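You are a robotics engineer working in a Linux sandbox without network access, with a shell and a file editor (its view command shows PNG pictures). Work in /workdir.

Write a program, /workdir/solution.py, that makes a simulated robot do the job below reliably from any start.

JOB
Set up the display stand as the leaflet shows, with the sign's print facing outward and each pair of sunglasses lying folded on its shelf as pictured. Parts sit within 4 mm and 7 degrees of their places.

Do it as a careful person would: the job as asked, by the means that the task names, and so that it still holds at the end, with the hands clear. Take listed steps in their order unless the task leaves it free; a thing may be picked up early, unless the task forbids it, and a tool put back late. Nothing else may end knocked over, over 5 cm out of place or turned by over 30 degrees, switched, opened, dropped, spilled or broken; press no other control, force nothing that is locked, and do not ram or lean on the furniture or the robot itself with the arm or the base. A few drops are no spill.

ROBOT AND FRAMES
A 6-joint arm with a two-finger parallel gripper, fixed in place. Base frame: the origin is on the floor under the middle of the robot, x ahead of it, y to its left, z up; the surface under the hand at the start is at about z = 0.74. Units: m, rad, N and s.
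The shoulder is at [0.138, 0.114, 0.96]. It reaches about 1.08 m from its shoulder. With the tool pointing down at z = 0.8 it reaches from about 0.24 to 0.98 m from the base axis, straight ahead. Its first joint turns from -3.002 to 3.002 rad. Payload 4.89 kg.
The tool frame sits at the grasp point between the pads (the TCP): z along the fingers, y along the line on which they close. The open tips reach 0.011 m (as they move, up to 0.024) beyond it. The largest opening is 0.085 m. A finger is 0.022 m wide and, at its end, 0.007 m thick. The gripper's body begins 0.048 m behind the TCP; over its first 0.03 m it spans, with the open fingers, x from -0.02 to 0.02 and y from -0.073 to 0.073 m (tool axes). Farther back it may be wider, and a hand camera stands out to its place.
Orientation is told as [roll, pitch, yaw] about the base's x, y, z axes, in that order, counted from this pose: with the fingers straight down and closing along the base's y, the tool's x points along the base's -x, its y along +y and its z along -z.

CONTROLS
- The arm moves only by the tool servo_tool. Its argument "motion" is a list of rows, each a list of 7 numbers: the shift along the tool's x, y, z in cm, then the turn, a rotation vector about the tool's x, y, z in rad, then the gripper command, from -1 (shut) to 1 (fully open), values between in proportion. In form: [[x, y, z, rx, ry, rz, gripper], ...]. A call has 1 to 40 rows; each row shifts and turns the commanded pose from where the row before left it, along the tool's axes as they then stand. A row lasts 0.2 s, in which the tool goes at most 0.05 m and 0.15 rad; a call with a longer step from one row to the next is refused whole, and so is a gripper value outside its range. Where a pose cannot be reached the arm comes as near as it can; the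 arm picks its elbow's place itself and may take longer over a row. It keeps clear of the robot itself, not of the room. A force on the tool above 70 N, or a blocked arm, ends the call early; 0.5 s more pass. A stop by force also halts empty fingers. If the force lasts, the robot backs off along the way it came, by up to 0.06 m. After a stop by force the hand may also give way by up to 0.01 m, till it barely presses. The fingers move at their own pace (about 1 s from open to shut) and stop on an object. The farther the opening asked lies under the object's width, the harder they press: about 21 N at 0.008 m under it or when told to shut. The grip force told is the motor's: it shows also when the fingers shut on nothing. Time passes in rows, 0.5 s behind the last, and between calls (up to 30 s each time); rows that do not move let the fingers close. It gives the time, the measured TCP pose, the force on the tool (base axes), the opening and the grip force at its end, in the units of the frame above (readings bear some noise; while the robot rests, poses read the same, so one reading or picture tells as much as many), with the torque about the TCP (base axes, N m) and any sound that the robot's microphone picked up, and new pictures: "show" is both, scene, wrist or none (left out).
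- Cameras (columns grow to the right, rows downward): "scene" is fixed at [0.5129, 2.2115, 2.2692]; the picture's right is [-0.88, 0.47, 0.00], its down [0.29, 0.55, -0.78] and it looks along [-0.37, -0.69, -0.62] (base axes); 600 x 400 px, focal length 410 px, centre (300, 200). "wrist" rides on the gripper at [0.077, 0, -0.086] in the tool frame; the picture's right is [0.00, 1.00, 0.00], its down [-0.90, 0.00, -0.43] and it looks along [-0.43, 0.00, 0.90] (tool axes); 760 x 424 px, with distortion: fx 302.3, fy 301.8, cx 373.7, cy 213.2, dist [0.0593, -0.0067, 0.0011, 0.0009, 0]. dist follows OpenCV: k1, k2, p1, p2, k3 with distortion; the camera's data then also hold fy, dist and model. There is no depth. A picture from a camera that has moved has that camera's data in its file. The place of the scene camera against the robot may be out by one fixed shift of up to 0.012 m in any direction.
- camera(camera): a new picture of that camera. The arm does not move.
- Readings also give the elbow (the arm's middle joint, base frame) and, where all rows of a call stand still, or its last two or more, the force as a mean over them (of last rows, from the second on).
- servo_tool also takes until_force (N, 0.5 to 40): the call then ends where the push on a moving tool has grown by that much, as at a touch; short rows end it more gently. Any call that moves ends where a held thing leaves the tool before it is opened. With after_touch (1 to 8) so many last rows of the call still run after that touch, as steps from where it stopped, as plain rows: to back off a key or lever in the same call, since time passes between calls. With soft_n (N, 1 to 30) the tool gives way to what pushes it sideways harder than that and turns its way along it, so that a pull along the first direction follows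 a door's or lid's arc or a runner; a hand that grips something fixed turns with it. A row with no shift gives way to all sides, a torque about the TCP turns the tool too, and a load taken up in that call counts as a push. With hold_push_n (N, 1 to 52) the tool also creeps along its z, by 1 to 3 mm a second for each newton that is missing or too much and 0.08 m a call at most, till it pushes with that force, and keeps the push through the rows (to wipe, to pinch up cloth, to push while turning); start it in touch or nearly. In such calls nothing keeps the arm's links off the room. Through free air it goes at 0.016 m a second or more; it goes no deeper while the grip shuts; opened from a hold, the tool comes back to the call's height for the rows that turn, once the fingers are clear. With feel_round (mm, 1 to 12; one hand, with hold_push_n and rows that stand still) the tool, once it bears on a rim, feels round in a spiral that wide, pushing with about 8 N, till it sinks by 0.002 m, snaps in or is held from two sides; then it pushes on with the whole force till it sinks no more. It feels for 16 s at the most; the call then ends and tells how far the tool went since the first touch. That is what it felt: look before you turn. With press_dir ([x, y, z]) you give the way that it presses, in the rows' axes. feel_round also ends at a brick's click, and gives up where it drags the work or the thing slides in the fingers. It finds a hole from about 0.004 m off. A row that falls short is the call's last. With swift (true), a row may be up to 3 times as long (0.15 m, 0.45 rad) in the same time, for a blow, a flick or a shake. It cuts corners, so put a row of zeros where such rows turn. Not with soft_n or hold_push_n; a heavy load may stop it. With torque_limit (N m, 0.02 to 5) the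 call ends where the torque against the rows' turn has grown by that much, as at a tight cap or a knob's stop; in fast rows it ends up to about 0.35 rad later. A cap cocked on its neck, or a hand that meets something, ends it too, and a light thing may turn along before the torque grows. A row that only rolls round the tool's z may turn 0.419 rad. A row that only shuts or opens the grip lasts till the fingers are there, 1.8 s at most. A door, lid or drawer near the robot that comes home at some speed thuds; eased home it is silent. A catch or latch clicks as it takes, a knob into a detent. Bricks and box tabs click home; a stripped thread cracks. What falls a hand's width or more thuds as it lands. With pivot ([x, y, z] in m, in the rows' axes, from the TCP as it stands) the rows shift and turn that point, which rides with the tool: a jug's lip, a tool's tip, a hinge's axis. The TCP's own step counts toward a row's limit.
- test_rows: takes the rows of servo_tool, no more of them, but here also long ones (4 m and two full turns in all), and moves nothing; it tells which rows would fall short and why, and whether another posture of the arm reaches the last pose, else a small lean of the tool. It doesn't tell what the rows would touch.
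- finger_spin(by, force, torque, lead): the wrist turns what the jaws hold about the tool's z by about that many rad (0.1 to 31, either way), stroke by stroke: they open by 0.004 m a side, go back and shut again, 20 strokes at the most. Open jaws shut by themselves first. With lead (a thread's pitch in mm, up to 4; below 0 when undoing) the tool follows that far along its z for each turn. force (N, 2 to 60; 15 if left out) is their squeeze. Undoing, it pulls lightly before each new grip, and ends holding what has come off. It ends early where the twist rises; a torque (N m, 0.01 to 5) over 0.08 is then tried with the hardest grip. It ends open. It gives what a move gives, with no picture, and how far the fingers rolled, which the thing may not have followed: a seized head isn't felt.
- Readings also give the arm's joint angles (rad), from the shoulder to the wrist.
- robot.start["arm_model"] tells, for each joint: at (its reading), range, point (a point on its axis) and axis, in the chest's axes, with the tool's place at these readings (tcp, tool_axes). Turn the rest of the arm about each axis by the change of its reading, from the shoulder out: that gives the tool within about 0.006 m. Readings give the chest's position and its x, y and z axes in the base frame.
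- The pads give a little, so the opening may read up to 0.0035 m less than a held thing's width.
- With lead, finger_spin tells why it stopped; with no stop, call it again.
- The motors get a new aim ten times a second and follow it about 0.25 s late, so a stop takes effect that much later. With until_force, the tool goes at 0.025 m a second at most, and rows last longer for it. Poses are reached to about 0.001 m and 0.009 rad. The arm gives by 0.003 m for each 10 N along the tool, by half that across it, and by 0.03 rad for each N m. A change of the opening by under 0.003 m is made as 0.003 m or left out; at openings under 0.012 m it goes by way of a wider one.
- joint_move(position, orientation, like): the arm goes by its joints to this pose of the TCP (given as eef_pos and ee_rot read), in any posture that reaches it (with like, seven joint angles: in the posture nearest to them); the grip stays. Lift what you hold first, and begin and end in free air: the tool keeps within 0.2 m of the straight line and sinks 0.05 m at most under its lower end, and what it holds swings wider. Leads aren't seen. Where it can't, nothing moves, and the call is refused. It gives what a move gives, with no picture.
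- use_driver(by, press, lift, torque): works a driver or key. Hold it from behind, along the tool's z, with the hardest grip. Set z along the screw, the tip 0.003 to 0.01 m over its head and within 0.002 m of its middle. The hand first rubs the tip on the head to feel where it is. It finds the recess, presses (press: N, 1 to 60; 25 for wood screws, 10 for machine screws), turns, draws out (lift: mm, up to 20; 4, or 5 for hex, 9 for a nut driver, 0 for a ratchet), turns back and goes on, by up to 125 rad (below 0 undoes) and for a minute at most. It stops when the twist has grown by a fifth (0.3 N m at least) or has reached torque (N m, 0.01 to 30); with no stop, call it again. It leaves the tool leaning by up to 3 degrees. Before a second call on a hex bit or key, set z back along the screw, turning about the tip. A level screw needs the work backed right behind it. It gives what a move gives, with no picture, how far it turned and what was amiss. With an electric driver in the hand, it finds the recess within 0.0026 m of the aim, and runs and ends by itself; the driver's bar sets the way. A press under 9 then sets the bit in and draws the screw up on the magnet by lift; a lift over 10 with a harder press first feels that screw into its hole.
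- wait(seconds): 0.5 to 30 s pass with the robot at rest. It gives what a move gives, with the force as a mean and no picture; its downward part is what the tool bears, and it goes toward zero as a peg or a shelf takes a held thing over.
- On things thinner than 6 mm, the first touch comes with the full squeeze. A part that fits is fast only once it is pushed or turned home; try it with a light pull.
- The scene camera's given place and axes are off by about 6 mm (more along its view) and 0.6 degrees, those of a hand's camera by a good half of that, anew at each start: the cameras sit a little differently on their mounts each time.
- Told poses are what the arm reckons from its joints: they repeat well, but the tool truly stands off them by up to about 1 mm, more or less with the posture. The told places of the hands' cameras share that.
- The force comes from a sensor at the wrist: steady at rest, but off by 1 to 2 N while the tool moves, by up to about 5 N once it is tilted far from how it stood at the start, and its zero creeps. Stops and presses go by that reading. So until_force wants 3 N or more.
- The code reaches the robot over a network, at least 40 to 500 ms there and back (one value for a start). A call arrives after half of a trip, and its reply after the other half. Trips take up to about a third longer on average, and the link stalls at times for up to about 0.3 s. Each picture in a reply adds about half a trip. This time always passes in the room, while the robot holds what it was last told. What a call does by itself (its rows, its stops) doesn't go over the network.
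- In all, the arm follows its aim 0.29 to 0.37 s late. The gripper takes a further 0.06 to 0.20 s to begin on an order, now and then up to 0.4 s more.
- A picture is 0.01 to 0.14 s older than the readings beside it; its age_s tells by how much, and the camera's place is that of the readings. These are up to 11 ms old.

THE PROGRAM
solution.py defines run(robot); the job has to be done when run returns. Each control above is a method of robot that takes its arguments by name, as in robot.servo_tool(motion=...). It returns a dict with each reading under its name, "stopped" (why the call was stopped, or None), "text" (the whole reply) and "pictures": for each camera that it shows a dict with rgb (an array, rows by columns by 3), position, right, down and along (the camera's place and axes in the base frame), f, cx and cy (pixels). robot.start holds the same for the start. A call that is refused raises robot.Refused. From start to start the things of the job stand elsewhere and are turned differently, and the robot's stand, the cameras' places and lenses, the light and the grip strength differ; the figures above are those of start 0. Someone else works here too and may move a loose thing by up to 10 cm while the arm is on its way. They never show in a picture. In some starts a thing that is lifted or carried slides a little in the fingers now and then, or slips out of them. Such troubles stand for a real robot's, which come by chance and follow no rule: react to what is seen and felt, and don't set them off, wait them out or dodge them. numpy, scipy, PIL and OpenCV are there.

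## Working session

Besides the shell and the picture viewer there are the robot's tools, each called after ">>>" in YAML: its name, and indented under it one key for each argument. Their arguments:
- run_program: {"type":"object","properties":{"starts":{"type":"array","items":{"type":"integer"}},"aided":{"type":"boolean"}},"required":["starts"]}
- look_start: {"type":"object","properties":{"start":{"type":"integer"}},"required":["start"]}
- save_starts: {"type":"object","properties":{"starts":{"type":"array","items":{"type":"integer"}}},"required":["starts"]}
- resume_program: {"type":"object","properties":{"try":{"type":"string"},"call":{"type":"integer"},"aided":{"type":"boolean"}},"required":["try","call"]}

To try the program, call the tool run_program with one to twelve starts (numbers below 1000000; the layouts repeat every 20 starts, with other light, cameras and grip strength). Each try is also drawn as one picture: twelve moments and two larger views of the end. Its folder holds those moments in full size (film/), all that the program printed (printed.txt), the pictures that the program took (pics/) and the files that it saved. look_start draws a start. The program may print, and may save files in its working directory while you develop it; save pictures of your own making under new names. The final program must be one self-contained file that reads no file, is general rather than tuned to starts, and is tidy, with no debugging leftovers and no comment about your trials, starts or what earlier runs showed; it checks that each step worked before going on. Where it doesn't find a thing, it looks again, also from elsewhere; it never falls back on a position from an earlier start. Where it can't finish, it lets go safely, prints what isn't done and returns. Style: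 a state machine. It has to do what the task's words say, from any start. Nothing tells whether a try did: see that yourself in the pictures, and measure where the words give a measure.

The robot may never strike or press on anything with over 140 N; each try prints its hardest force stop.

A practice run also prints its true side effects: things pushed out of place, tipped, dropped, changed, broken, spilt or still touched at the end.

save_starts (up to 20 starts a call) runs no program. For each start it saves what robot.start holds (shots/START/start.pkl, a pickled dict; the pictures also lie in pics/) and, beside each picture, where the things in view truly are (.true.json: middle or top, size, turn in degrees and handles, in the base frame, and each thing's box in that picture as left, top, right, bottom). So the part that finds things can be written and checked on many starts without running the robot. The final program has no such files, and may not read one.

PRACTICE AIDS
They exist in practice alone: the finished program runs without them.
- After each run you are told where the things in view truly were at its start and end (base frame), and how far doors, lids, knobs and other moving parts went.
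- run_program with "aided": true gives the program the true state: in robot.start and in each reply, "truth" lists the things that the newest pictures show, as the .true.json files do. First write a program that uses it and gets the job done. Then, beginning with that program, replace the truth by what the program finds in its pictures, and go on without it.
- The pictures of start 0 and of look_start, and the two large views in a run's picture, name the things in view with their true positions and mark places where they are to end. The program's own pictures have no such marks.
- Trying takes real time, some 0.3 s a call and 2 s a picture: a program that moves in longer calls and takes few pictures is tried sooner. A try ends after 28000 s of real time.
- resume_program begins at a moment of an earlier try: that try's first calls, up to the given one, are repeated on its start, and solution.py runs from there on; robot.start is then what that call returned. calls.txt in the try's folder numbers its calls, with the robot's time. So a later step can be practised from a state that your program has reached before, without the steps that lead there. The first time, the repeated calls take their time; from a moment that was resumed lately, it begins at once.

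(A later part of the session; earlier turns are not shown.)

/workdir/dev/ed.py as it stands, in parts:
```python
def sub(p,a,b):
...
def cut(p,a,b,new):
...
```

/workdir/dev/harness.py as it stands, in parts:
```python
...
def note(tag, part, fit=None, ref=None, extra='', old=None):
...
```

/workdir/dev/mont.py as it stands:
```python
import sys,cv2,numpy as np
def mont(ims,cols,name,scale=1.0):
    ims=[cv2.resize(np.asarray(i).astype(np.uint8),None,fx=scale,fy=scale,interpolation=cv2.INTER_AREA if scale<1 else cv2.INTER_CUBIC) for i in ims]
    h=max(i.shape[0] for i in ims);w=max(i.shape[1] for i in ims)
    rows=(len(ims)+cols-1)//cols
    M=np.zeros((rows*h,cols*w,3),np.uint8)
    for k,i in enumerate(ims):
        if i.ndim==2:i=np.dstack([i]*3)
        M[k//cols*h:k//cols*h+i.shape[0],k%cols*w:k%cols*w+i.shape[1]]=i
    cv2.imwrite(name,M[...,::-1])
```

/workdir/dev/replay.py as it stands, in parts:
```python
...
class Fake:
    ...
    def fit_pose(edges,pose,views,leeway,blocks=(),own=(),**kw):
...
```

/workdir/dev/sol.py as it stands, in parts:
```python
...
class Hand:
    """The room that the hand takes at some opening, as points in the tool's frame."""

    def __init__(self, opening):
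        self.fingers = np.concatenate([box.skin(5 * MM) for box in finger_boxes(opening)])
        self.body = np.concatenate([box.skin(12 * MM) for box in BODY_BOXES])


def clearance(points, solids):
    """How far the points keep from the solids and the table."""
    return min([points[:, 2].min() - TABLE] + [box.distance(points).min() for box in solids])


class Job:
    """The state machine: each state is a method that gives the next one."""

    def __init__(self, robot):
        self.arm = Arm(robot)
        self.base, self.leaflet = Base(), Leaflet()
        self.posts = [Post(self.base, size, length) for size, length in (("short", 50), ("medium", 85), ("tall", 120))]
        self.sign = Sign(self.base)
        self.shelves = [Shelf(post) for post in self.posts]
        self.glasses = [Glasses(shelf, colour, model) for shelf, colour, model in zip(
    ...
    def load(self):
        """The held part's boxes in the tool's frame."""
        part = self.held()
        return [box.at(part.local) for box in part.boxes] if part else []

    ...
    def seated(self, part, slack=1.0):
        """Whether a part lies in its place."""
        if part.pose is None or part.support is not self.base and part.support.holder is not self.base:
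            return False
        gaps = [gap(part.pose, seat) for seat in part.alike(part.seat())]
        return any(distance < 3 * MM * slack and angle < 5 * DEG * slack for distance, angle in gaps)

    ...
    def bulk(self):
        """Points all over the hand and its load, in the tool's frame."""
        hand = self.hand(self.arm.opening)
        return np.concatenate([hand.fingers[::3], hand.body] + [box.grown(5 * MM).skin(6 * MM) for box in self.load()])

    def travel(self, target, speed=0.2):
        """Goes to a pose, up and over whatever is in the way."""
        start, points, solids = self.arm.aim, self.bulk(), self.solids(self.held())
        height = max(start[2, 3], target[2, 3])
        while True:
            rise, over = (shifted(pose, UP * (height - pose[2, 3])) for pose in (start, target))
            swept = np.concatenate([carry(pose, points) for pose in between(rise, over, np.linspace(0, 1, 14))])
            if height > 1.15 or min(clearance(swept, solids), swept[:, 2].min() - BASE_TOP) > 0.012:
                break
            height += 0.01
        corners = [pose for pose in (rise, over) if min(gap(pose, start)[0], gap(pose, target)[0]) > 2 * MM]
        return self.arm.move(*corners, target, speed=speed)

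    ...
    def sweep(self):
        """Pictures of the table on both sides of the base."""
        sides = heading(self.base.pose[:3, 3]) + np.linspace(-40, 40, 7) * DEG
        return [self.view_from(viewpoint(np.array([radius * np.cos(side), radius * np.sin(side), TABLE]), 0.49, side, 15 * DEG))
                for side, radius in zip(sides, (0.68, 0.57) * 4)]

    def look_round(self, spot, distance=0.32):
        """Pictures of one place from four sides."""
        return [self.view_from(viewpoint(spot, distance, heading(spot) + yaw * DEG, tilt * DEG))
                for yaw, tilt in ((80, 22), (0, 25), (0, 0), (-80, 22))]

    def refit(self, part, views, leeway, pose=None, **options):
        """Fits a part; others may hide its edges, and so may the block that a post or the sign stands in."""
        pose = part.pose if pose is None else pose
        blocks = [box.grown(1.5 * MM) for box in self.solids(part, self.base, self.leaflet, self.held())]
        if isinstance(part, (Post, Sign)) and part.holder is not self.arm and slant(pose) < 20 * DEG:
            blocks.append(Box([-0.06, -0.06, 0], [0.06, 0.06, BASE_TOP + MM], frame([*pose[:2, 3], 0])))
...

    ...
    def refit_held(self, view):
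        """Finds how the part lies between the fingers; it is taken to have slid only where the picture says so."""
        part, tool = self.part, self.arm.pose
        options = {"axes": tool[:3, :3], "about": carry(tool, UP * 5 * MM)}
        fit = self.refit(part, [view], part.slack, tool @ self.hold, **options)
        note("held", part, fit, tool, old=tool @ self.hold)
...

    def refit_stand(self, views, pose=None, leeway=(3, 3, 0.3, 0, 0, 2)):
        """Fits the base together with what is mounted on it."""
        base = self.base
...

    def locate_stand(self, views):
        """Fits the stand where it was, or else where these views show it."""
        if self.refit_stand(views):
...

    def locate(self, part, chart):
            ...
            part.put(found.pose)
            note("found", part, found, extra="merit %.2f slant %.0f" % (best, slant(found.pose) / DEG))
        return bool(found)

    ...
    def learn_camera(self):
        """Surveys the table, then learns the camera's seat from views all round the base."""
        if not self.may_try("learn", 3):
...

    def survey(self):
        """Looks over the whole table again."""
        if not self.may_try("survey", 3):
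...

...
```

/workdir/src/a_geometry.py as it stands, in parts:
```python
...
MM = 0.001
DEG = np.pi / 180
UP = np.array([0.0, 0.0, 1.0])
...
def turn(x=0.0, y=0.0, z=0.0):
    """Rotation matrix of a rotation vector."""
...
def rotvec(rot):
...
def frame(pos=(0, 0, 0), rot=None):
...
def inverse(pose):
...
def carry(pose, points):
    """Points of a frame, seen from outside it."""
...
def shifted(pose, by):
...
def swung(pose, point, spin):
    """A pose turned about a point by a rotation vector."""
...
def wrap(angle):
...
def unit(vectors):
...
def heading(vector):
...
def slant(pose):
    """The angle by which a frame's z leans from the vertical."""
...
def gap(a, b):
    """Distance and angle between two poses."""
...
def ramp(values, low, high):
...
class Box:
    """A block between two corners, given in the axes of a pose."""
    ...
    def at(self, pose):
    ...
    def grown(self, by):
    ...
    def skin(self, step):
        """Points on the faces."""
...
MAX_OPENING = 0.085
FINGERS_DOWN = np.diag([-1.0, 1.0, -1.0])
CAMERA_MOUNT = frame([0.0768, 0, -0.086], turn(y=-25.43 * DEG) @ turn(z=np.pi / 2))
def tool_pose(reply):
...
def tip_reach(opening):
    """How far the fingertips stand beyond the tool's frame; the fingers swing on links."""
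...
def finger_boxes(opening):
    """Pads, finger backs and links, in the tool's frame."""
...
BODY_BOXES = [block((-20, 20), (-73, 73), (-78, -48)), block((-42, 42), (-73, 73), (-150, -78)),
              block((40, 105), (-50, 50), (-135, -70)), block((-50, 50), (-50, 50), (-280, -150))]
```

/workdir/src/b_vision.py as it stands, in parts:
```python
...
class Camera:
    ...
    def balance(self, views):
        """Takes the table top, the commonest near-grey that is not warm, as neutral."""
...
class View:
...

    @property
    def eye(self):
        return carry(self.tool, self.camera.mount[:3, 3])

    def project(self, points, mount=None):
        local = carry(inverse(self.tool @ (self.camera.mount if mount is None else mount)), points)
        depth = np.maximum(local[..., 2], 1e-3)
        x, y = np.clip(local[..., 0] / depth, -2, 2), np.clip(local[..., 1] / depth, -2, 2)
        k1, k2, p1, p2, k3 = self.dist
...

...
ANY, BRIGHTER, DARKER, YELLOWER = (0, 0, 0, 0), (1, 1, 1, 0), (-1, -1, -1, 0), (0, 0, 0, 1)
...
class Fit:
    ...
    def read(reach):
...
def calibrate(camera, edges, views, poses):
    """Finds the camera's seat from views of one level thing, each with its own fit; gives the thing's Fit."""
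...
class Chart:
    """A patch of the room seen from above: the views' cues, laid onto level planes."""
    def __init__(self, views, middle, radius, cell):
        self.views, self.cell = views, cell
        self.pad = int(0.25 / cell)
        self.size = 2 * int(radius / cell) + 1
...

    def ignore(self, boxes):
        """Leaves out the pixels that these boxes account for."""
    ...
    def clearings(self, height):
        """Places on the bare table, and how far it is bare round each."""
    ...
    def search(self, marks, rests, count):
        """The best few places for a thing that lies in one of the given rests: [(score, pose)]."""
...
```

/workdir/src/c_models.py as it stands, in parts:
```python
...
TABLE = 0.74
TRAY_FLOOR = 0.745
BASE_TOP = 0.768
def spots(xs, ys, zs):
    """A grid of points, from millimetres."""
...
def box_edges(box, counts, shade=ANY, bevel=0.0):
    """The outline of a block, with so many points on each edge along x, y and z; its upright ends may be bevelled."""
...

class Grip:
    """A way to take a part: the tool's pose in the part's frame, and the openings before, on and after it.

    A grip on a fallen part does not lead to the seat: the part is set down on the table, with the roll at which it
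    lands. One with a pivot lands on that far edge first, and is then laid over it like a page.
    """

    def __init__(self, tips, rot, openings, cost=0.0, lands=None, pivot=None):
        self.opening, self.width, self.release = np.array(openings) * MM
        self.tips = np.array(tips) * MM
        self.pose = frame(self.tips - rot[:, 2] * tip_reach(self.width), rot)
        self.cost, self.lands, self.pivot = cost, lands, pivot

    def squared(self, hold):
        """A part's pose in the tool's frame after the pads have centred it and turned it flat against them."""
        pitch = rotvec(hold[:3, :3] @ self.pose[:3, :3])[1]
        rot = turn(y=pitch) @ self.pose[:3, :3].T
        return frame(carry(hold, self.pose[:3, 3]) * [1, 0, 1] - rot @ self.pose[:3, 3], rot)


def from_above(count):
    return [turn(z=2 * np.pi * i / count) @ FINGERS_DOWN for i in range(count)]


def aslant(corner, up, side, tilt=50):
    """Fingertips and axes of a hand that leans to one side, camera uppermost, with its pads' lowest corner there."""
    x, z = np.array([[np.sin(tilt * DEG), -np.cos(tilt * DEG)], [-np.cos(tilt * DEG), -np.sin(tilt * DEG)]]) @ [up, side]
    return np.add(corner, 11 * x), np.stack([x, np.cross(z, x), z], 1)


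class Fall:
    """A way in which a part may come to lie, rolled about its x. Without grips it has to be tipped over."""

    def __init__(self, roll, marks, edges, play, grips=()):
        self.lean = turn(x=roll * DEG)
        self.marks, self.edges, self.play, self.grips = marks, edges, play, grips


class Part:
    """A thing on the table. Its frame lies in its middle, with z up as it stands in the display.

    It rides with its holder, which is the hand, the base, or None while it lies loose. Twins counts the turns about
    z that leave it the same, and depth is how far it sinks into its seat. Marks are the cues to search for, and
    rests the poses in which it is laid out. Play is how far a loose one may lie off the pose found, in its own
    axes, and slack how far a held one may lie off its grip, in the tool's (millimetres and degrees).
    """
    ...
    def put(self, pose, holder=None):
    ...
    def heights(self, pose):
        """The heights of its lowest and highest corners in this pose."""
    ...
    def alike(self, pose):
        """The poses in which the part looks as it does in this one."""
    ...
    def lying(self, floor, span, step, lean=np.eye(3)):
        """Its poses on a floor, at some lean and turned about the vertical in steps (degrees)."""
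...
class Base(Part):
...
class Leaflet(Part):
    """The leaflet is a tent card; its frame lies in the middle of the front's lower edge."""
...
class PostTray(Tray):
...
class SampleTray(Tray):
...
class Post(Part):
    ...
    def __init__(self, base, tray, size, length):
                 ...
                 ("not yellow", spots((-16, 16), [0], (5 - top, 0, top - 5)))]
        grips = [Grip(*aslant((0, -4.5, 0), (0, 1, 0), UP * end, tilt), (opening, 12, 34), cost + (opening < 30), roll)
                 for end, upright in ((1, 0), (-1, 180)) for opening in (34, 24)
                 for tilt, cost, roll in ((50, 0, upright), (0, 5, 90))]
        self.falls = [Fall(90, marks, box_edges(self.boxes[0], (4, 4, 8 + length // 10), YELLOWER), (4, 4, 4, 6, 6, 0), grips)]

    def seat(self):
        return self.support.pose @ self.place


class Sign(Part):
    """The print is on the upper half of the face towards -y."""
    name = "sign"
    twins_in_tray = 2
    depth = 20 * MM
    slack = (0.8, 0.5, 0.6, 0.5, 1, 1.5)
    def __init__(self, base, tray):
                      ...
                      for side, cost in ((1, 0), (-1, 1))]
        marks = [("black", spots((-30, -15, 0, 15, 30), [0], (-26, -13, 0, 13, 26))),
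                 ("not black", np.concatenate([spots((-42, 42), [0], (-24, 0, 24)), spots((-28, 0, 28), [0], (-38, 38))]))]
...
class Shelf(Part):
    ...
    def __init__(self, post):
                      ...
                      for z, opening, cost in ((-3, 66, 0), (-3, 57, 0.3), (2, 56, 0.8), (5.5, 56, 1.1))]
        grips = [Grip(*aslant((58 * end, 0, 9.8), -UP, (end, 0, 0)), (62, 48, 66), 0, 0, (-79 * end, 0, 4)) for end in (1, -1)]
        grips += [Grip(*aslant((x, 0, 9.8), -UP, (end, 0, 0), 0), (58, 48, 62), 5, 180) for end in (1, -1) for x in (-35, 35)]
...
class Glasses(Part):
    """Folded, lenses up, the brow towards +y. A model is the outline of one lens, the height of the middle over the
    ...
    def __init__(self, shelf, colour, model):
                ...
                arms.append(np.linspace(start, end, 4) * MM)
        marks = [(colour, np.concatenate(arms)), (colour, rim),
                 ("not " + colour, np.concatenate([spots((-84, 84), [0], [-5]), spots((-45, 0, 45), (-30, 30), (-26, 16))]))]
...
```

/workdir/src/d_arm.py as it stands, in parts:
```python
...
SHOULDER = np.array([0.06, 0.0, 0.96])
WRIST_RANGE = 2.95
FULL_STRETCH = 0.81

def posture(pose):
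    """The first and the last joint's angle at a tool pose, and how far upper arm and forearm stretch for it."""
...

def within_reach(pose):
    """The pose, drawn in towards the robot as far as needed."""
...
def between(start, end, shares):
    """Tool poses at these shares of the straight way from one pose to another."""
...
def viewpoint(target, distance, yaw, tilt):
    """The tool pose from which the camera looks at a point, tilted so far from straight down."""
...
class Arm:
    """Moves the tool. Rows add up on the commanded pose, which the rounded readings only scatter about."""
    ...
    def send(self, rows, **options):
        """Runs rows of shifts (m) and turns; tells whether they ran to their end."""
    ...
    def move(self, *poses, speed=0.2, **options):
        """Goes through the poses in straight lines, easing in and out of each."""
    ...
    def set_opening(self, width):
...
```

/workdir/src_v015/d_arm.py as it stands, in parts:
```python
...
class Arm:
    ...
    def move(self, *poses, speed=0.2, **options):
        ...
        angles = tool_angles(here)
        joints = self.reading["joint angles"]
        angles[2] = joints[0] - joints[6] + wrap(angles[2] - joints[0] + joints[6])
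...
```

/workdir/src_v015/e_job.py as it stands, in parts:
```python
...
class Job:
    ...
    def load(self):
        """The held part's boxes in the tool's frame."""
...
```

```bash
cd /workdir && sed -n 300,560p src/e_job.py; cat dev/harness.py dev/build.sh dev/ed.py
```

```text
        """Takes up the leaflet's next step."""
        for part in self.parts:
            if part.holder is None and self.seated(part, 1 + 0.3 * (self.tries.get(("insert", part), 0) > 2)):
                part.put(part.pose, self.base)
        part = next((part for part in self.parts if part.holder is not self.base), None)
        if part is not self.part:
            self.part, self.snags = part, []
        if part is None:
            return self.inspect
        if part in self.shelves and not self.tries.get(("insert", part)):
            self.deal_shelves()
        return self.survey if part.pose is None else self.approach

    def deal_shelves(self):
        """The shelves are all alike: the next one is the one that is easiest to take."""
        waiting = [shelf for shelf in self.shelves if shelf.holder is None]
        found = [shelf.pose for shelf in waiting if shelf.pose is not None]

        def deal(first):
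            for shelf, pose in zip(waiting, found[first:] + found[:first] + [None] * len(waiting)):
                shelf.put(pose)
            return self.plan(self.part)[0]

        if found:
            deal(min(range(len(found)), key=deal))

    def approach(self):
        """Looks at the part from one side of its grip and from just above it."""
        if not self.may_try("approach", 10):
            return self.give_up
        part = self.part
        cost, self.grip, self.twin = self.plan(part)
        note("plan", part, extra="%.1f" % cost)
        if cost > 20:
            return self.tip_back if part in self.shelves and slant(part.pose) > 15 * DEG else self.seek
        self.arm.set_opening(self.grip.opening)
        self.views = []
        for aside, above, share in ((0.06, 0.06, (1, 1, 0.2, 0.2, 0.2, 1)), (0, 0.012, 1)):
            pick = part.pose @ self.grip.pose
            tips = carry(pick, self.hand(self.grip.opening).fingers)[:, 2].min()
            pose = shifted(pick, UP * (part.heights(part.pose)[1] + above - tips))
            solids, points = self.solids(), self.bulk()
            pose = max((pose @ frame([0, side * aside, 0]) for side in (1, -1)),
                       key=lambda pose: clearance(carry(pose, points), solids))
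            self.views.append(self.view_from(pose))
            fit = self.refit_loose(part, self.views, share=share)
            note("near", part, fit)
            if fit.latest < 0.62:
                return self.seek
            turned = gap(part.pose, fit.pose)[1]
            part.put(fit.pose)
            if turned > 25 * DEG:
                return self.choose
        return self.grasp

    def grasp(self):
        """Comes down round the part, shuts the fingers and lifts it out."""
        arm, part, grip = self.arm, self.part, self.grip
        pick = part.pose @ grip.pose
        above = shifted(pick, UP * (arm.aim[2, 3] - pick[2, 3]))
        if not arm.move(above, pick, speed=0.025, until_force=5):
            note("bumped", part, extra=arm.reading["text"])
            return self.back_off
        fit = self.refit_loose(part, self.views + [self.look()], share=0.4)
        note("between", part, fit)
        if fit.latest < 0.6:
            return self.back_off
        part.put(fit.pose)
        distance, angle = gap(pick, part.pose @ grip.pose)
        if distance > 0.7 * MM or angle > DEG:
            arm.move(part.pose @ grip.pose, speed=0.02, until_force=5)
        arm.set_opening(0)
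        note("gripped", part, extra=(arm.opening, arm.reading["finger_force"], arm.reading["ft_force"]))
        if not self.holding():
            arm.set_opening(grip.opening)
            return self.back_off
        self.origin, self.hold = arm.pose, grip.squared(inverse(arm.pose) @ part.pose)
        part.put(arm.pose @ self.hold, arm)
        arm.rise(0.034, speed=0.04)
        if not self.holding():
            return self.lost
        return self.bring if self.refit_held(self.look()) else self.put_back

    def back_off(self):
        """Leaves a grip that did not work, and keeps the fingertips away from that place."""
        arm = self.arm
        self.snags += [box.at(arm.pose) for box in (
            Box(tip.low + UP * 0.037, tip.high + UP * 0.02) for tip in finger_boxes(arm.opening)[::4])]
        arm.rise(0.05, speed=0.05)
        return self.approach

    def bring(self):
        """Carries the part to just beside its seat and looks at both."""
        if not self.may_try("bring", 10):
            return self.put_back
        part = self.part
        stand, goal = self.base.pose, self.goal()
        aside = unit((goal @ inverse(part.local))[:3, 0] * [1, 1, 0]) * -0.016
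        self.travel(shifted(goal, UP * (part.depth + 0.025) + aside) @ inverse(part.local), speed=0.15)
        if not self.holding():
            return self.lost
        view = self.look()
        if not self.refit_held(view):
            return self.put_back
        view.load = [box.at(view.tool).grown(2 * MM) for box in self.load()]
        if not self.refit_stand([view]) and self.may_try("find stand", 2):
            return self.find_stand
        if gap(stand, self.base.pose)[0] > 4 * MM:
            return self.bring
        return self.touch_down if part.support is self.base else self.insert

    def find_stand(self):
        """Looks for the stand from farther away, with the part still in the hand."""
        views = self.look_round(self.base.pose[:3, 3], 0.42)
        if not self.holding():
            return self.lost
        return self.bring if self.locate_stand(views) else self.put_back

    def touch_down(self):
        """Stands a post or the sign on the base: the touch tells how far it sticks out, the picture how it leans."""
        arm, part = self.arm, self.part
        top = self.base.heights(self.base.pose)[1]
        arm.rise(top - part.heights(part.pose)[0] - 0.015, speed=0.012, until_force=4)
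        if not self.holding():
            return self.lost
        view = self.look()
        touching = shifted(part.pose, UP * (top - part.heights(part.pose)[0]))
        fit = self.refit(part, [view], (0.5, 0.5, 0.3, 0.5, 1.5, 1), touching,
                         axes=view.tool[:3, :3], about=carry(view.tool, UP * 5 * MM))
        note("touch", part, fit, view.tool)
        part.put(fit.pose if fit.quality > 0.6 else touching, arm)
        self.hold = part.local
        self.refit_stand([view])
        arm.rise(4 * MM, speed=0.02)
        return self.insert

    def insert(self):
        """Lowers the part into its seat by feel."""
        arm, part = self.arm, self.part
        if not self.may_try("insert", 6):
            return self.put_back
        home = self.goal() @ inverse(part.local)
        over = shifted(home, UP * (part.depth + 4 * MM))
        arm.move(shifted(over, UP * max(0.0, arm.aim[2, 3] - over[2, 3])), over, speed=0.025, until_force=6)
        short, felt = np.inf, not part.depth
        for _ in range(6):
            before = short
            arm.move(shifted(home, -UP * 6 * MM), speed=0.008, until_force=9 if part.depth else 4)
            if not self.holding():
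                return self.lost
            short = arm.pose[2, 3] - home[2, 3]
            note("down", part, extra=(np.float64(round(short / MM, 1)), arm.reading["ft_force"], bool(arm.reading["stopped"])))
            if short < 2.5 * MM or before - short < MM and (felt or short < part.depth / 2):
                break
            if before - short < MM:
                felt = True
                arm.send([np.zeros(6)] * 4, hold_push_n=10, feel_round=3, press_dir=(-arm.aim[2, :3]).tolist())
                note("felt", part, extra=(arm.reading.get("the tool went since the first touch"), bool(arm.reading["stopped"])))
                home[:2, 3] = arm.pose[:2, 3]
        if short < max(part.depth / 2, 6 * MM):
            return self.release
        arm.rise(0.025, speed=0.04)
        return self.bring

    def release(self):
        """Lets go, draws back and looks at how the part sits."""
        arm, part = self.arm, self.part
        part.put(part.pose)
        arm.set_opening(self.grip.release)
        arm.rise(0.085)
        view = self.look()
        self.refit_stand([view])
        goal = self.goal()
        if isinstance(part, Post):
            fit = self.refit(part, [view], (0.3, 0.3, 1, 1.5, 1.5, 2), goal, about=carry(goal, UP * (10 - part.top) * MM))
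        else:
            fit = self.refit(part, [view], (2, 2, 1, 1.5, 1.5, 2), goal)
        note("placed", part, fit, goal, old=goal)
        part.put(fit.pose)
        return self.choose if fit.quality > 0.65 and self.seated(part) else self.seek

    # ------------------------------------------------------------ states: mishaps and the end

    def lost(self):
        """The part has left the fingers."""
        note("LOST", self.part, extra=self.arm.reading["text"])
        self.part.put(frame([*self.part.pose[:2, 3], TABLE], self.part.pose[:3, :3]))
        return self.seek

    def put_back(self):
        """Sets the held part down where it was taken."""
        note("PUT BACK", self.part)
        self.set_down()
        return self.seek if self.may_try("put back", 3) else self.give_up

    def set_down(self):
        arm = self.arm
        self.travel(shifted(self.origin, UP * 0.04), speed=0.15)
        if self.holding():
            arm.move(shifted(self.origin, -UP * 3 * MM), speed=0.015, until_force=5)
        self.part.put(self.part.pose)
        arm.set_opening(self.grip.release)
        arm.rise(0.05)

    def tip_back(self):
        """Rights a shelf that lies on its socket and one edge: the shut fingers roll it back by its raised rim."""
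        arm, shelf = self.arm, self.part
        pose = max(shelf.alike(shelf.pose), key=lambda pose: pose[2, 1])
        pivot, hook = carry(pose, np.array([[0, -9, -11], [0, 16, 8]]) * MM)
        way = unit(np.cross(UP, pose[:3, 0]))
        offset = UP * (tip_reach(0) + MM) - way * 11 * MM
        rot = min((turn(z=heading(side * way)) @ FINGERS_DOWN for side in (1, -1)),
                  key=lambda rot: wrist_turn(frame(hook, rot)))
        arc = [frame(pivot + turn(*-pose[:3, 0] * angle) @ (hook - pivot) + offset, rot)
               for angle in np.linspace(0, np.arctan2(pose[2, 1], pose[2, 2]), 6)]
        start = shifted(arc[0], -way * 5 * MM)
        self.travel(shifted(start, UP * 0.04))
        arm.set_opening(0)
        arm.move(start, *arc, speed=0.015, until_force=8)
        note("tipped", shelf, extra=arm.reading["text"])
        return self.seek

    def inspect(self):
        """Looks the finished stand over; whatever is not in its place is taken up again."""
        self.arm.set_opening(MAX_OPENING)
        views = self.look_round(self.base.pose[:3, 3] + UP * 0.07)
        self.locate_stand(views)
        for part in [self.sign] + self.shelves + self.glasses:
            fit = self.refit(part, views, (2, 2, 0.1, 0.1, 0.1, 2))
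            note("final", part, fit, part.seat(), old=min(part.alike(part.seat()), key=lambda s: gap(s, fit.pose)[1]))
            part.put(part.corrected(fit.pose, views), self.base)
            if fit.quality < 0.5 or not self.seated(part, 1.3):
                self.part = part
                part.put(part.pose)
                return self.seek
        return self.park

    def give_up(self):
        if self.held():
            self.set_down()
        print("Not done:", ", ".join(part.name for part in self.parts if part.holder is not self.base))
        return self.park

    def park(self):
        """Lifts the hand clear of everything."""
        self.arm.rise(max(0.0, 1.05 - self.arm.aim[2, 3]))


def run(robot):
    Job(robot).run()
import pickle
LOG = []
REC = []
def note(tag, part, fit=None, ref=None, extra='', old=None):
    line = '%3d %-10s %-8s' % (len(REC), tag, part.name.replace('shelf for the ', 'sh-')[:9])
    if fit is not None:
        line += ' q%.2f s%.2f' % (fit.quality, fit.shown)
        old = part.pose if old is None else old
        if tag in ('found', 'calibrated') or old is None:
            line += ' at %s yaw %.1f' % (np.round(fit.pose[:3, 3], 4), heading(fit.pose[:, 0]) / DEG)
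        else:
            R = np.eye(3) if ref is None else ref[:3, :3]
            line += ' d%s r%s' % (np.round(R.T @ (fit.pose - old)[:3, 3] / MM, 1), np.round(R.T @ rotvec(fit.pose[:3, :3] @ old[:3, :3].T) / DEG, 1))
        line += truth_error(part, fit.pose)
    if isinstance(extra, str) and '\n' in extra:
        extra = ' | '.join(l for l in extra.split('\n') if l.split(':')[0] not in REC[-1][2] and 'joints allow' not in l)
    LOG.append(line + ' ' + str(extra))

def things():
    t = REC[-1][2].get('truth') if REC else None
    if isinstance(t, dict):
        t = t.get('things', t)
        if isinstance(t, dict):
            t = [x for v in t.values() for x in (v.get('things', []) if isinstance(v, dict) else v)]
    return t or []

def truth_error(part, pose):
    key = 'shelf' if 'shelf' in part.name else part.name.split()[0]
    c = [t for t in things() if key in t['name'] and 'tray' not in t['name']]
    if not c:
        return ''
    t = min(c, key=lambda t: np.linalg.norm(np.array(t['centre']) - pose[:3, 3]))
    per = 360 / part.twins
    return ' E%s %.0f t%s' % (np.round(pose[:3, :3].T @ (pose[:3, 3] - t['centre']) / MM, 1),
                              (heading(pose[:, 0]) / DEG - t['yaw'] + per / 2) % per - per / 2, t['tilt'])

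class Tap:
    def __init__(self, robot):
        self.robot, self.start, self.Refused = robot, robot.start, robot.Refused
    def __getattr__(self, name):
        def call(**kw):
            r = getattr(self.robot, name)(**kw)
            REC.append((name, kw, r))
            if r.get('stopped') and 'until_force' not in kw or 'out of reach' in r['text']:
                LOG.append('%3d !! %s %s' % (len(REC), r.get('stopped'), 'REACH' if 'out of reach' in r['text'] else ''))
            return r
        return call

_run = run
def run(robot):
    np.set_printoptions(suppress=True)
    try:
        _run(Tap(robot))
    finally:
        open('log.txt', 'w').write('\n'.join(LOG) + '\n')
        pickle.dump((robot.start, REC), open('rec.pkl', 'wb'))
#!/bin/sh
# usage: build.sh [extra dev file]
cd /workdir
python3 - "$@" <<'P'
import glob,sys
txt='\n\n'.join(open(f).read().rstrip('\n')+'\n' for f in sorted(glob.glob('src/*.py')))
open('dev/sol.py','w').write(txt)
open('solution.py','w').write(txt+''.join('\n\n'+open(f).read() for f in sys.argv[1:]))
P
def sub(p,a,b):
    s=open(p).read(); assert a in s,(p,a); open(p,'w').write(s.replace(a,b))
def cut(p,a,b,new):
    s=open(p).read(); i=s.index(a); j=s.index(b,i) if b else len(s); open(p,'w').write(s[:i]+new+s[j:])
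G,V,M,A,J=['/workdir/src/'+n for n in('a_geometry.py','b_vision.py','c_models.py','d_arm.py','e_job.py')]
```

```bash
cd /workdir && cat dev/replay.py dev/views.py dev/odd.py dev/ev.py dev/calls.py; ls runs | tail -20
```

```text
"""replay.py RUN [call:tag ...]  - replays the recorded replies through the run's own solution (or the current with CUR=1), draws fits"""
import sys,os,pickle,importlib.util,numpy as np,cv2
from mont import mont
class Fake:
    class Refused(Exception): pass
    def __init__(s,start,REC): s.start,s.REC,s.i=start,REC,0
    def __getattr__(s,name):
        def call(**kw):
            if s.i>=len(s.REC): raise StopIteration
            n,k,r=s.REC[s.i]
            if n!=name or ('show' in k)!=('show' in kw): print('DIVERGED at',s.i+1);raise StopIteration
            s.i+=1;return r
        return call
def replay(run,cur=False,upto=10**9):
    path='/workdir/solution.py' if cur else f'/workdir/runs/{run}/solution.py'
    sp=importlib.util.spec_from_file_location('S',path);S=importlib.util.module_from_spec(sp);sp.loader.exec_module(S)
    start,REC=pickle.load(open(f'/workdir/runs/{run}/rec.pkl','rb'))[:2]
    np.set_printoptions(suppress=True)
    fits={};cap=[]
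    fp,nt=S.fit_pose,S.note
    def fit_pose(edges,pose,views,leeway,blocks=(),own=(),**kw):
        f=fp(edges,pose,views,leeway,blocks,own,**kw);f.args=(edges,pose,views,leeway,list(blocks)+[b.at(f.pose) for b in own],kw);return f
    def note(tag,part,fit=None,*a,**kw):
        nt(tag,part,fit,*a,**kw)
        if fit is not None and hasattr(fit,'args'): cap.append((len(S.REC),tag.strip(),part,fit))
    S.fit_pose,S.note=fit_pose,note
    job=S.Job(S.Tap(Fake(start,REC[:upto])))
    try: job.run()
    except StopIteration: pass
    S.fit_pose=fp
    return S,job,cap
def overlay(S,edges,pose,v,blocks,scale=2,img=None):
    if img is None: img=cv2.resize(v.img,None,fx=scale,fy=scale,interpolation=cv2.INTER_CUBIC).clip(0,255).astype(np.uint8)
    t=S.Trace(v,edges,pose,blocks,5)
    if t.count:
        for p,h in zip(t.pixels,t.hits()):
            cv2.circle(img,tuple(np.rint(((p+.5)*scale-.5)*8).astype(int).tolist()),12,(0,255,0) if h else (255,0,0),-1,cv2.LINE_AA,3)
    return img
if __name__=='__main__':
    want=[a.split(':') for a in sys.argv[2:]]
    S,job,cap=replay(sys.argv[1],os.environ.get('CUR'),max([int(w[0]) for w in want]) if want else 10**9)
    if not want: print('\n'.join(S.LOG))
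    ims=[];sc=float(os.environ.get('SC',1.25))
    for n,tag in want:
        for c in cap:
            if c[0]==int(n) and c[1]==tag:
                e,p,views,l,b,kw=c[3].args
                im=overlay(S,e,c[3].pose,views[-1],b,sc)
                if os.environ.get("CROP"): x0,x1,y0,y1=(220,540,0,424) if os.environ["CROP"]=="1" else map(int,os.environ["CROP"].split(","));im=im[int(y0*sc):int(y1*sc),int(x0*sc):int(x1*sc)].copy()
                cv2.putText(im,f'{n} {tag} q{c[3].quality:.2f}',(5,20),0,.6,(255,0,0),2);ims.append(im)
    if ims: mont(ims,int(os.environ.get('COLS',2)),'/workdir/dev/a.png')
"""views.py RUN call tag [part] [radius px] - all views of one fit, cropped round the part"""
import sys,os
from replay import *
run,n,tag=sys.argv[1],int(sys.argv[2]),sys.argv[3];name=sys.argv[4] if len(sys.argv)>4 else '';r=int(sys.argv[5]) if len(sys.argv)>5 else 90
S,job,cap=replay(run,os.environ.get('CUR'),n)
ims=[]
for c in cap:
    if c[0]==n and c[1]==tag and name in c[2].name:
        e,p,views,l,b,kw=c[3].args;sc=200/r
        for v in views:
            u=v.project(c[3].pose[:3,3])
            if not v.sees(c[3].pose[None,:3,3])[0]: continue
            im=overlay(S,e,c[3].pose,v,b,sc);im=cv2.copyMakeBorder(im,200,200,200,200,0);x,y=(u*sc).astype(int)
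            ims.append(im[y:y+400,x:x+400].copy())
mont(ims[:8],4,'/workdir/dev/a.png')
"""odd.py RUNGLOB.. - prints only the unusual log lines"""
import sys,re,glob
for f in sorted(sum([glob.glob(f'/workdir/runs/{a}*/log.txt') for a in sys.argv[1:]],[])):
    print('==',f.split('/')[-2]);seen=set()
    for l in open(f):
        l=l.rstrip()
        if not l: continue
        tag=l[4:14].strip();odd=False
        q=re.search(r' q([\d.]+)',l);d=re.search(r' d\[([^\]]*)\] r\[([^\]]*)\]',l)
        if tag in('found','calibrated'):
            odd=float(q[1])<.75 
        elif q:
            odd=float(q[1])<.75
            if d:
                dd=[abs(float(x)) for x in d[1].split()];rr=[abs(float(x)) for x in d[2].split()]
                odd|=max(dd)>2.2 or max(rr)>(7 if tag=='near' else 2.5)
        elif tag=='down': odd=float(re.search(r'\(np.float64\(([-\d.]+)',l)[1])>2.5
        elif tag in('lined','gripped'): odd=False
        elif tag=='plan': odd=float(l.split()[-1])>3
        else: odd=True
        if odd: print(re.sub(r'np.float64|; the commanded pose is now the measured one','',l)[:190])
"""ev.py RUNGLOB - end errors from the recorded truth (aided runs)"""
import sys,glob,pickle,numpy as np
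H={'short':(-56,-50,.794,'yellow',.820),'medium':(56,4,.829,'teal',.857),'tall':(-56,58,.864,'pink',.890)}
for f in sorted(sum([glob.glob(f'/workdir/runs/{a}*/rec.pkl') for a in sys.argv[1:]],[])):
    s,R=pickle.load(open(f,'rb'));T={};sh=[]
    for n,k,r in R[-14:]:
        for t in r.get('truth') or []:
            if 'shelf' in t['name'] and 'display' in t['name']: sh.append(t)
            else: T[t['name']]=t
    if 'walnut display base' not in T: continue
    b=T['walnut display base'];a=np.radians(b['yaw']);Rm=np.array([[np.cos(a),np.sin(a)],[-np.sin(a),np.cos(a)]])
    loc=lambda t:Rm@(np.array(t['centre'])-b['centre'])[:2]*1000
    dy=lambda t,p=360:(t['yaw']-b['yaw']+p/2)%p-p/2
    out=f.split('/')[-2]
    for n,(x,y,z,c,zg) in H.items():
        g=T.get(c+' sunglasses')
        if g: e=loc(g)-(x,y-4.5);out+=' | %s %4.1f %4.1f z%+.0f a%+.0f t%d'%(c[0],*e,(g['centre'][2]-zg)*1000,dy(g),g['tilt'])
    g=T.get('black name sign')
    if g: out+=' | sign %.1f %.1f z%+.0f a%+.0f'%(*(loc(g)-(66,-62)),(g['centre'][2]-.779)*1000,dy(g))
    print(out)
"""calls.py RUN from to - readings of calls"""
import sys
from rec import *
s,R=loadrec(sys.argv[1])
for i in sum([list(range(int(a.split('-')[0]),int(a.split('-')[-1])+1)) for a in sys.argv[2:]],[]):
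    n,k,r=R[i];print(i,len(k.get('motion',[])),r['t'],r['eef_pos'],r['ee_rot'],'F',r['ft_force'],'T',r['torque'],r['grip_width'],r['finger_force'],(r['stopped'] or '')[:48],[l for l in r['text'].split('\n') if 'sound' in l or 'hear' in l or 'thud' in l])
012_start1
012_start2
012_start3
013_start2
013_start3
013_start5
013_start6
013_start7
013_start9
014_start10
014_start2
014_start3
015_start11
015_start13
015_start14
015_start16
015_start17
015_start18
015_start19
015_start30
```

```bash
cd /workdir && cat > dev/t_post.py <<'E'
import sys,pickle,glob,numpy as np
np.set_printoptions(suppress=True,precision=2,linewidth=160)
exec(''.join(open(f).read()+'\n' for f in sorted(glob.glob('src/[a-d]*.py'))))
for run in ['015_start11','015_start13','015_start16','015_start17']:
    start,rec=pickle.load(open(f'runs/{run}/rec.pkl','rb'))
    err=[];st=[]
    for n,kw,r in rec:
        p=posture(tool_pose(r)); q=r['joint angles']
        err.append([p[0]-q[0],wrap(p[1]-q[6])]); st.append((p[2],q[3]))
    print(run,np.abs(err).max(0),max(st))
    for l in open(f'runs/{run}/log.txt'):
        if 'gripped' in l:
            i=int(l.split()[0])
            print(l[:24],'dT',np.subtract(rec[i-1][2]['torque'],rec[i-2][2]['torque']),'dF',np.subtract(rec[i-1][2]['ft_force'],rec[i-2][2]['ft_force']),'lift dF',np.subtract(rec[i][2]['ft_force'],rec[i-1][2]['ft_force'])) if 'short' in l[:24] or 'medium' in l[:24] or 'tall' in l[:24] or 'sign' in l else 0
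    del rec
E
python3 dev/t_post.py | grep -v ' sh-'
```

```text
015_start11 [0. 0.] (np.float64(0.8174462527912686), 0.019)
 35 gripped    short pos dT [0.   0.   0.18] dF [-0.6  1.8  0.1] lift dF [ 0.4 -1.6 -7.7]
114 gripped    short pos dT [-0.06 -0.04  0.05] dF [-0.3  0.3  0.1] lift dF [-0.3  0.1 -6.3]
138 gripped    short pos dT [ 0.04 -0.03 -0.01] dF [-0.4  0.6 -0.3] lift dF [ 0.4 -1.  -2. ]
158 gripped    medium po dT [ 0.   -0.04 -0.01] dF [0.1 0.1 0. ] lift dF [ 0.4  0.5 -1.9]
178 gripped    tall post dT [-0.12 -0.06 -0.01] dF [-0.2  0.3 -0.5] lift dF [-0.2  0.8 -1.8]
198 gripped    sign      dT [-0.01  0.06  0.  ] dF [0.3 0.2 0.3] lift dF [-0.3 -0.5 -1.2]
015_start13 [0. 0.] (np.float64(0.730124879915771), 0.93)
 35 gripped    short pos dT [-0.01  0.01  0.  ] dF [ 0.1  0.2 -0.4] lift dF [-0.3  0.2 -0.7]
 55 gripped    medium po dT [-0.03  0.01  0.01] dF [-0.3 -0.2  0.2] lift dF [ 0.7  0.2 -2.5]
 76 gripped    tall post dT [0.01 0.01 0.  ] dF [ 0.1 -0.1 -0.7] lift dF [ 0.2  0.3 -2.2]
 96 gripped    sign      dT [0.1 0.  0. ] dF [-0.1 -0.9  0.4] lift dF [ 0.2  0.5 -2. ]
015_start16 [0. 0.] (np.float64(0.6709444109505623), 1.216)
 35 gripped    short pos dT [-0.04  0.02 -0.01] dF [ 0.1  0.3 -0.2] lift dF [-0.3 -0.2 -1.3]
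 55 gripped    medium po dT [-0.02 -0.02  0.01] dF [-0.2 -0.1 -0.1] lift dF [-0.2  0.4 -1.6]
 75 gripped    tall post dT [ 0.06 -0.03  0.  ] dF [-0.1 -0.2  0. ] lift dF [-0.3  0.1 -2.1]
 95 gripped    sign      dT [ 0.04 -0.03  0.  ] dF [ 0.  -0.3  0.2] lift dF [ 0.  -0.2 -1.1]
015_start17 [0. 0.] (np.float64(0.6709218337206664), 1.216)
 35 gripped    short pos dT [ 0.01 -0.02  0.  ] dF [0.1 0.2 0.2] lift dF [-0.1 -0.5 -1.2]
 55 gripped    medium po dT [-0.02  0.    0.01] dF [-0.1  0.   0.1] lift dF [ 0.5 -0.1 -1.6]
 75 gripped    tall post dT [-0.01 -0.02  0.  ] dF [-0.1  0.1  0. ] lift dF [ 0.  -0.2 -1.5]
 95 gripped    sign      dT [-0.16 -0.12  0.02] dF [-0.3  1.5  3.2] lift dF [ 0.  -1.1 -3.6]
```

```bash
cd /workdir && cat > /tmp/e1.py <<'E'
import sys; sys.path.insert(0,'dev')
from ed import *
# ---- models
cut(M,'class Grip:','def from_above','''class Grip:
    """A way to take a part: the tool's pose in the part's frame, and the openings before, on and after it.

    A grip on a fallen part does not lead to the seat: the part is set down on the table, at the roll with which it
    lands. With a pivot it lands on that far edge first, and is then laid over it like a page.
    """

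    def __init__(self, tips, rot, openings, cost=0.0, lands=None, pivot=None):
        self.opening, self.width, self.release = np.array(openings) * MM
        self.pose = frame(np.array(tips) * MM - rot[:, 2] * tip_reach(self.width), rot)
        self.cost, self.lands, self.pivot = cost, lands, pivot

    def squared(self, hold):
        """A part's pose in the tool's frame after the pads have centred it and turned it flat against them."""
        pitch = rotvec(hold[:3, :3] @ self.pose[:3, :3])[1]
        rot = turn(y=pitch) @ self.pose[:3, :3].T
        return frame(carry(hold, self.pose[:3, 3]) * [1, 0, 1] - rot @ self.pose[:3, 3], rot)

    def landing(self, rest, hold):
        """The tool's poses that leave the part in this rest. Over a pivot, the part swivels between the pads."""
        if self.pivot is None:
            return [rest @ inverse(hold)]
        edge = carry(rest, np.array(self.pivot) * MM)
        axis, raised = unit(np.cross(rest[:3, 3] - edge, UP)), edge[2] - TABLE
        pinch, steep, poses = [-8 * MM, 0, tip_reach(self.width) - 3 * MM], 72 * DEG, []
        for angle in np.linspace(steep, raised / abs(self.pivot[0] * MM) + 3 * DEG, 9):
            tool = shifted(swung(rest, edge, axis * angle), -UP * raised) @ inverse(hold)
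            swivel = tool[:3, 1] * np.sign(tool[:3, 1] @ axis) * 1.4 * (steep - angle)
            poses.append(swung(tool, carry(tool, pinch), swivel))
        return poses


''')
cut(M,'def aslant','class Part:','''def aslant(corner, up, side, tilt=50):
    """Fingertips and axes of a hand that leans to one side, camera uppermost, with its pads' lowest corner there."""
    sine, cosine = np.sin(tilt * DEG), np.cos(tilt * DEG)
    x, z = np.array([[sine, -cosine], [-cosine, -sine]]) @ [up, side]
    return np.add(corner, 11 * x), np.stack([x, np.cross(z, x), z], 1)


class Fall:
    """A way in which a part may come to lie, rolled about its x. Without grips it has to be tipped over."""

    play = (4, 4, 3, 7, 4, 7)

    def __init__(self, roll, marks, edges, grips=()):
        self.lean = turn(x=roll * DEG)
        self.marks, self.edges, self.grips = marks, edges, grips


''')
sub(M,'''Play is how far a loose one may lie off the pose found, in its own
    axes, and slack how far a held one may lie off its grip, in the tool's (millimetres and degrees).''',
'''Play is how far a loose one may lie off the pose found, along,
    across and up, and slack how far a held one may lie off its grip, in the tool's axes (millimetres and degrees).''')
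sub(M,'''        grips = [Grip(*aslant((0, -4.5, 0), (0, 1, 0), UP * end, tilt), (opening, 12, 34), cost + (opening < 30), roll)
                 for end, upright in ((1, 0), (-1, 180)) for opening in (34, 24)
                 for tilt, cost, roll in ((50, 0, upright), (0, 5, 90))]
        self.falls = [Fall(90, marks, box_edges(self.boxes[0], (4, 4, 8 + length // 10), YELLOWER), (4, 4, 4, 6, 6, 0), grips)]

    def seat(self):
        return self.support.pose @ self.place
''','''        grips = [Grip(*aslant((0, -4, z), (0, 1, 0), UP * end, tilt), (opening, 12, 34), cost + (opening < 30), roll)
                 for end, upright in ((1, 0), (-1, 180)) for opening in (34, 22)
                 for z, tilt, cost, roll in ((0, 50, 0, upright), (end * top / 2, 50, 1, upright),
                                             (0, 0, 5, 90), (end * (top - 4), 0, 6, 90))]
        self.falls = [Fall(90, marks, box_edges(self.boxes[0], (4, 4, 8 + length // 10), YELLOWER), grips)]

    def seat(self):
        return self.support.pose @ self.place

    def corrected(self, pose, views):
        """The pose, turned as its holder is while it stands in the tray."""
        if self.tray.pose is None or gap(pose, self.tray.pose @ self.home)[0] > 3 * MM:
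            return pose
        return frame(pose[:3, 3], self.tray.pose[:3, :3])
''')
sub(M,'''    twins_in_tray = 2
''','')
cut(M,'''        marks = [("black", spots((-30, -15''','''    def seat(self):
        return self.support.pose @ self.place

    def corrected(self, pose, views):
        """The pose, or that half''','''        around = np.concatenate([spots((-42, 42), [0], (-24, 0, 24)), spots((-28, 0, 28), [0], (-38, 38))])
        marks = [("black", spots((-30, -15, 0, 15, 30), [0], (-26, -13, 0, 13, 26))), ("not black", around)]
        self.falls = [Fall(180, [(cue, -points) for cue, points in self.marks], self.edges,
                           [Grip(*aslant((0, -9, 9), -UP, (0, -1, 0)), openings, 0, -90)])]
        for side, ends in ((-1, ((1, 0, 0), (-1, 3, 180))), (1, ((1, 0, 0), (-1, 0, 180)))):
            grips = [Grip(*aslant((0, -2 * side, 0), (0, side, 0), UP * end, tilt), (82, 70, 82), cost, roll)
                     for end, detour, upright in ends for tilt, cost, roll in ((50, detour, upright), (0, 5, 90 * side))]
            self.falls.append(Fall(90 * side, marks, self.edges, grips))

''')
cut(M,'''        grips = [Grip(*aslant((58 * end''','''    def seat(self):
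        post''','''        grips = [Grip(*aslant((x * end, 0, 10), -UP, (end, 0, 0), tilt), (opening, 48, 66), cost, roll, pivot)
                 for end in (1, -1) for opening in (62, 56)
                 for x, tilt, cost, roll, pivot in ((58, 50, 0, 0, (-79 * end, 0, 4)), (45, 0, 5, 180, None),
                                                    (-23, 0, 5, 180, None))]
        self.falls = [Fall(45, self.marks, self.edges), Fall(-45, self.marks, self.edges),
                      Fall(180, self.marks, self.edges, grips)]

''')
cut(M,'''        marks = [(colour, np.concatenate(arms))''','''    def seat(self):
        level''','''        around = np.concatenate([spots((-84, 84), [0], [-5]), spots((-45, 0, 45), (-30, 30), (-26, 16))])
        marks = [(colour, np.concatenate(arms)), (colour, rim), ("not " + colour, around)]
        prone = 180 - self.RAKE
        up = turn(x=prone * DEG)[2]
        grips = [Grip(*aslant(up * (1 - front) + (x * end, 0, 0), up, (end, 0, 0), tilt), (58, 43, 60), *rest)
                 for end in (1, -1)
                 for x, tilt, *rest in ((45, 50, 0, 0, (-72 * end, 0, -12)), (47, 0, 5, prone), (-25, 0, 5, prone))]
        self.falls = [Fall(65, marks, edges), Fall(-97, marks, edges), Fall(prone, marks, edges, grips)]

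''')
# ---- arm
cut(A,'def posture','def within_reach','''def wrist(pose):
    """The first joint's angle at a tool pose, and the middles of the wrist's joints, from the forearm on."""
    last = carry(pose, -UP * 0.242)
    pan = heading(last - SHOULDER) - np.arcsin(min(1.0, 0.134 / np.hypot(*(last - SHOULDER)[:2])))
    side = np.array([-np.sin(pan), np.cos(pan), 0])
    middle = last - 0.1 * unit(np.cross(pose[:3, 2], side))
    return pan, np.array([middle - 0.134 * side, middle, last])


def posture(pose):
    """The first and the last joint's angle at a tool pose, and how far upper arm and forearm stretch for it."""
    pan, (first, middle, last) = wrist(pose)
    link = last - middle
    return pan, np.arctan2(pose[:3, 1] @ link, -pose[:3, 0] @ link), np.linalg.norm(first - SHOULDER)


''')
sub(A,'''    @property
    def opening(self):
        return min(self.reading["grip_width"], MAX_OPENING)
''','''    @property
    def opening(self):
        return min(self.reading["grip_width"], MAX_OPENING)

    @property
    def weight(self):
        return -self.reading["ft_force"][2]
''')
sub(V,'''        self.views, self.cell = views, cell
''','''        self.views, self.middle, self.radius, self.cell = views, middle, radius, cell
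''')
sub(V,'''    def ignore(self, boxes):''','''    def covers(self, pose, margin=0.0):
        return np.abs(pose[:2, 3] - self.middle[:2]).max() < self.radius + margin

    def ignore(self, boxes):''')
E
python3 /tmp/e1.py
cat > src/e_job.py <<'E'
# ---------------------------------------------------------------- the job

class Hand:
    """The room that the hand takes at some opening, as points in the tool's frame."""

    def __init__(self, opening):
        self.fingers = np.concatenate([box.skin(5 * MM) for box in finger_boxes(opening)])
        self.body = np.concatenate([box.skin(12 * MM) for box in BODY_BOXES])


def clearance(points, solids):
    """How far the points keep from the solids and the table."""
    near = [box for box in solids if box.distance(points[::1 + len(points) // 300]).min() < 0.08]
    return min([points[:, 2].min() - TABLE] + [box.distance(points).min() for box in near])


class Job:
    """The state machine: each state is a method that gives the next one."""

    def __init__(self, robot):
        self.arm = Arm(robot)
        self.base, self.leaflet = Base(), Leaflet()
        self.trays = [PostTray(), SampleTray()]
        self.posts = [Post(self.base, self.trays[0], size, length)
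                      for size, length in (("short", 50), ("medium", 85), ("tall", 120))]
        self.sign = Sign(self.base, self.trays[1])
        self.shelves = [Shelf(post) for post in self.posts]
        self.glasses = [Glasses(shelf, colour, model) for shelf, colour, model in zip(
            self.shelves, ("yellow", "teal", "pink"), (Glasses.SLIM, Glasses.BOLD, Glasses.SLIM))]
        self.parts = self.posts + [self.sign] + self.shelves + self.glasses
        self.part = self.grip = self.twin = self.hold = self.clearings = None
        self.views, self.snags = [], []
        self.tries, self.hands = {}, {}

    def run(self):
        state = self.find_base
        while state:
            try:
                state = state()
            except self.arm.robot.Refused:
                state = self.give_up if self.may_try("refused", 1) else None

    # ------------------------------------------------------------ book-keeping

    def may_try(self, step, limit):
        """Counts a try of a step for the present part, and tells whether it is within the limit."""
        key = step, self.part
        self.tries[key] = self.tries.get(key, 0) + 1
        return self.tries[key] <= limit

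    def hand(self, opening):
        key = round(opening / MM)
        if key not in self.hands:
            self.hands[key] = Hand(key * MM)
        return self.hands[key]

    def solids(self, *but):
        things = [self.base, self.leaflet] + self.trays + self.parts
        return [box for thing in things if thing not in but for box in thing.solids()]

    def mounted(self):
        return [part for part in self.parts if part.holder is self.base]

    def held(self):
        return next((part for part in self.parts if part.holder is self.arm), None)

    def load(self):
        """The held part's boxes in the tool's frame."""
        part = self.held()
        return [box.at(part.local) for box in part.boxes] if part else []

    def holding(self):
        over = self.arm.opening - self.grip.width
        return -3.5 * MM < over < 2.5 * MM

    def goal(self):
        return self.part.alike(self.part.seat())[self.twin]

    def seated(self, part, slack=1.0):
        """Whether a part lies in its place."""
        if part.pose is None or part.support is not self.base and part.support.holder is not self.base:
            return False
        gaps = [gap(part.pose, seat) for seat in part.alike(part.seat())]
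        return any(distance < 3 * MM * slack and angle < 5 * DEG * slack for distance, angle in gaps)

    # ------------------------------------------------------------ planning and moving

    def bulk(self):
        """Points all over the hand and its load, in the tool's frame."""
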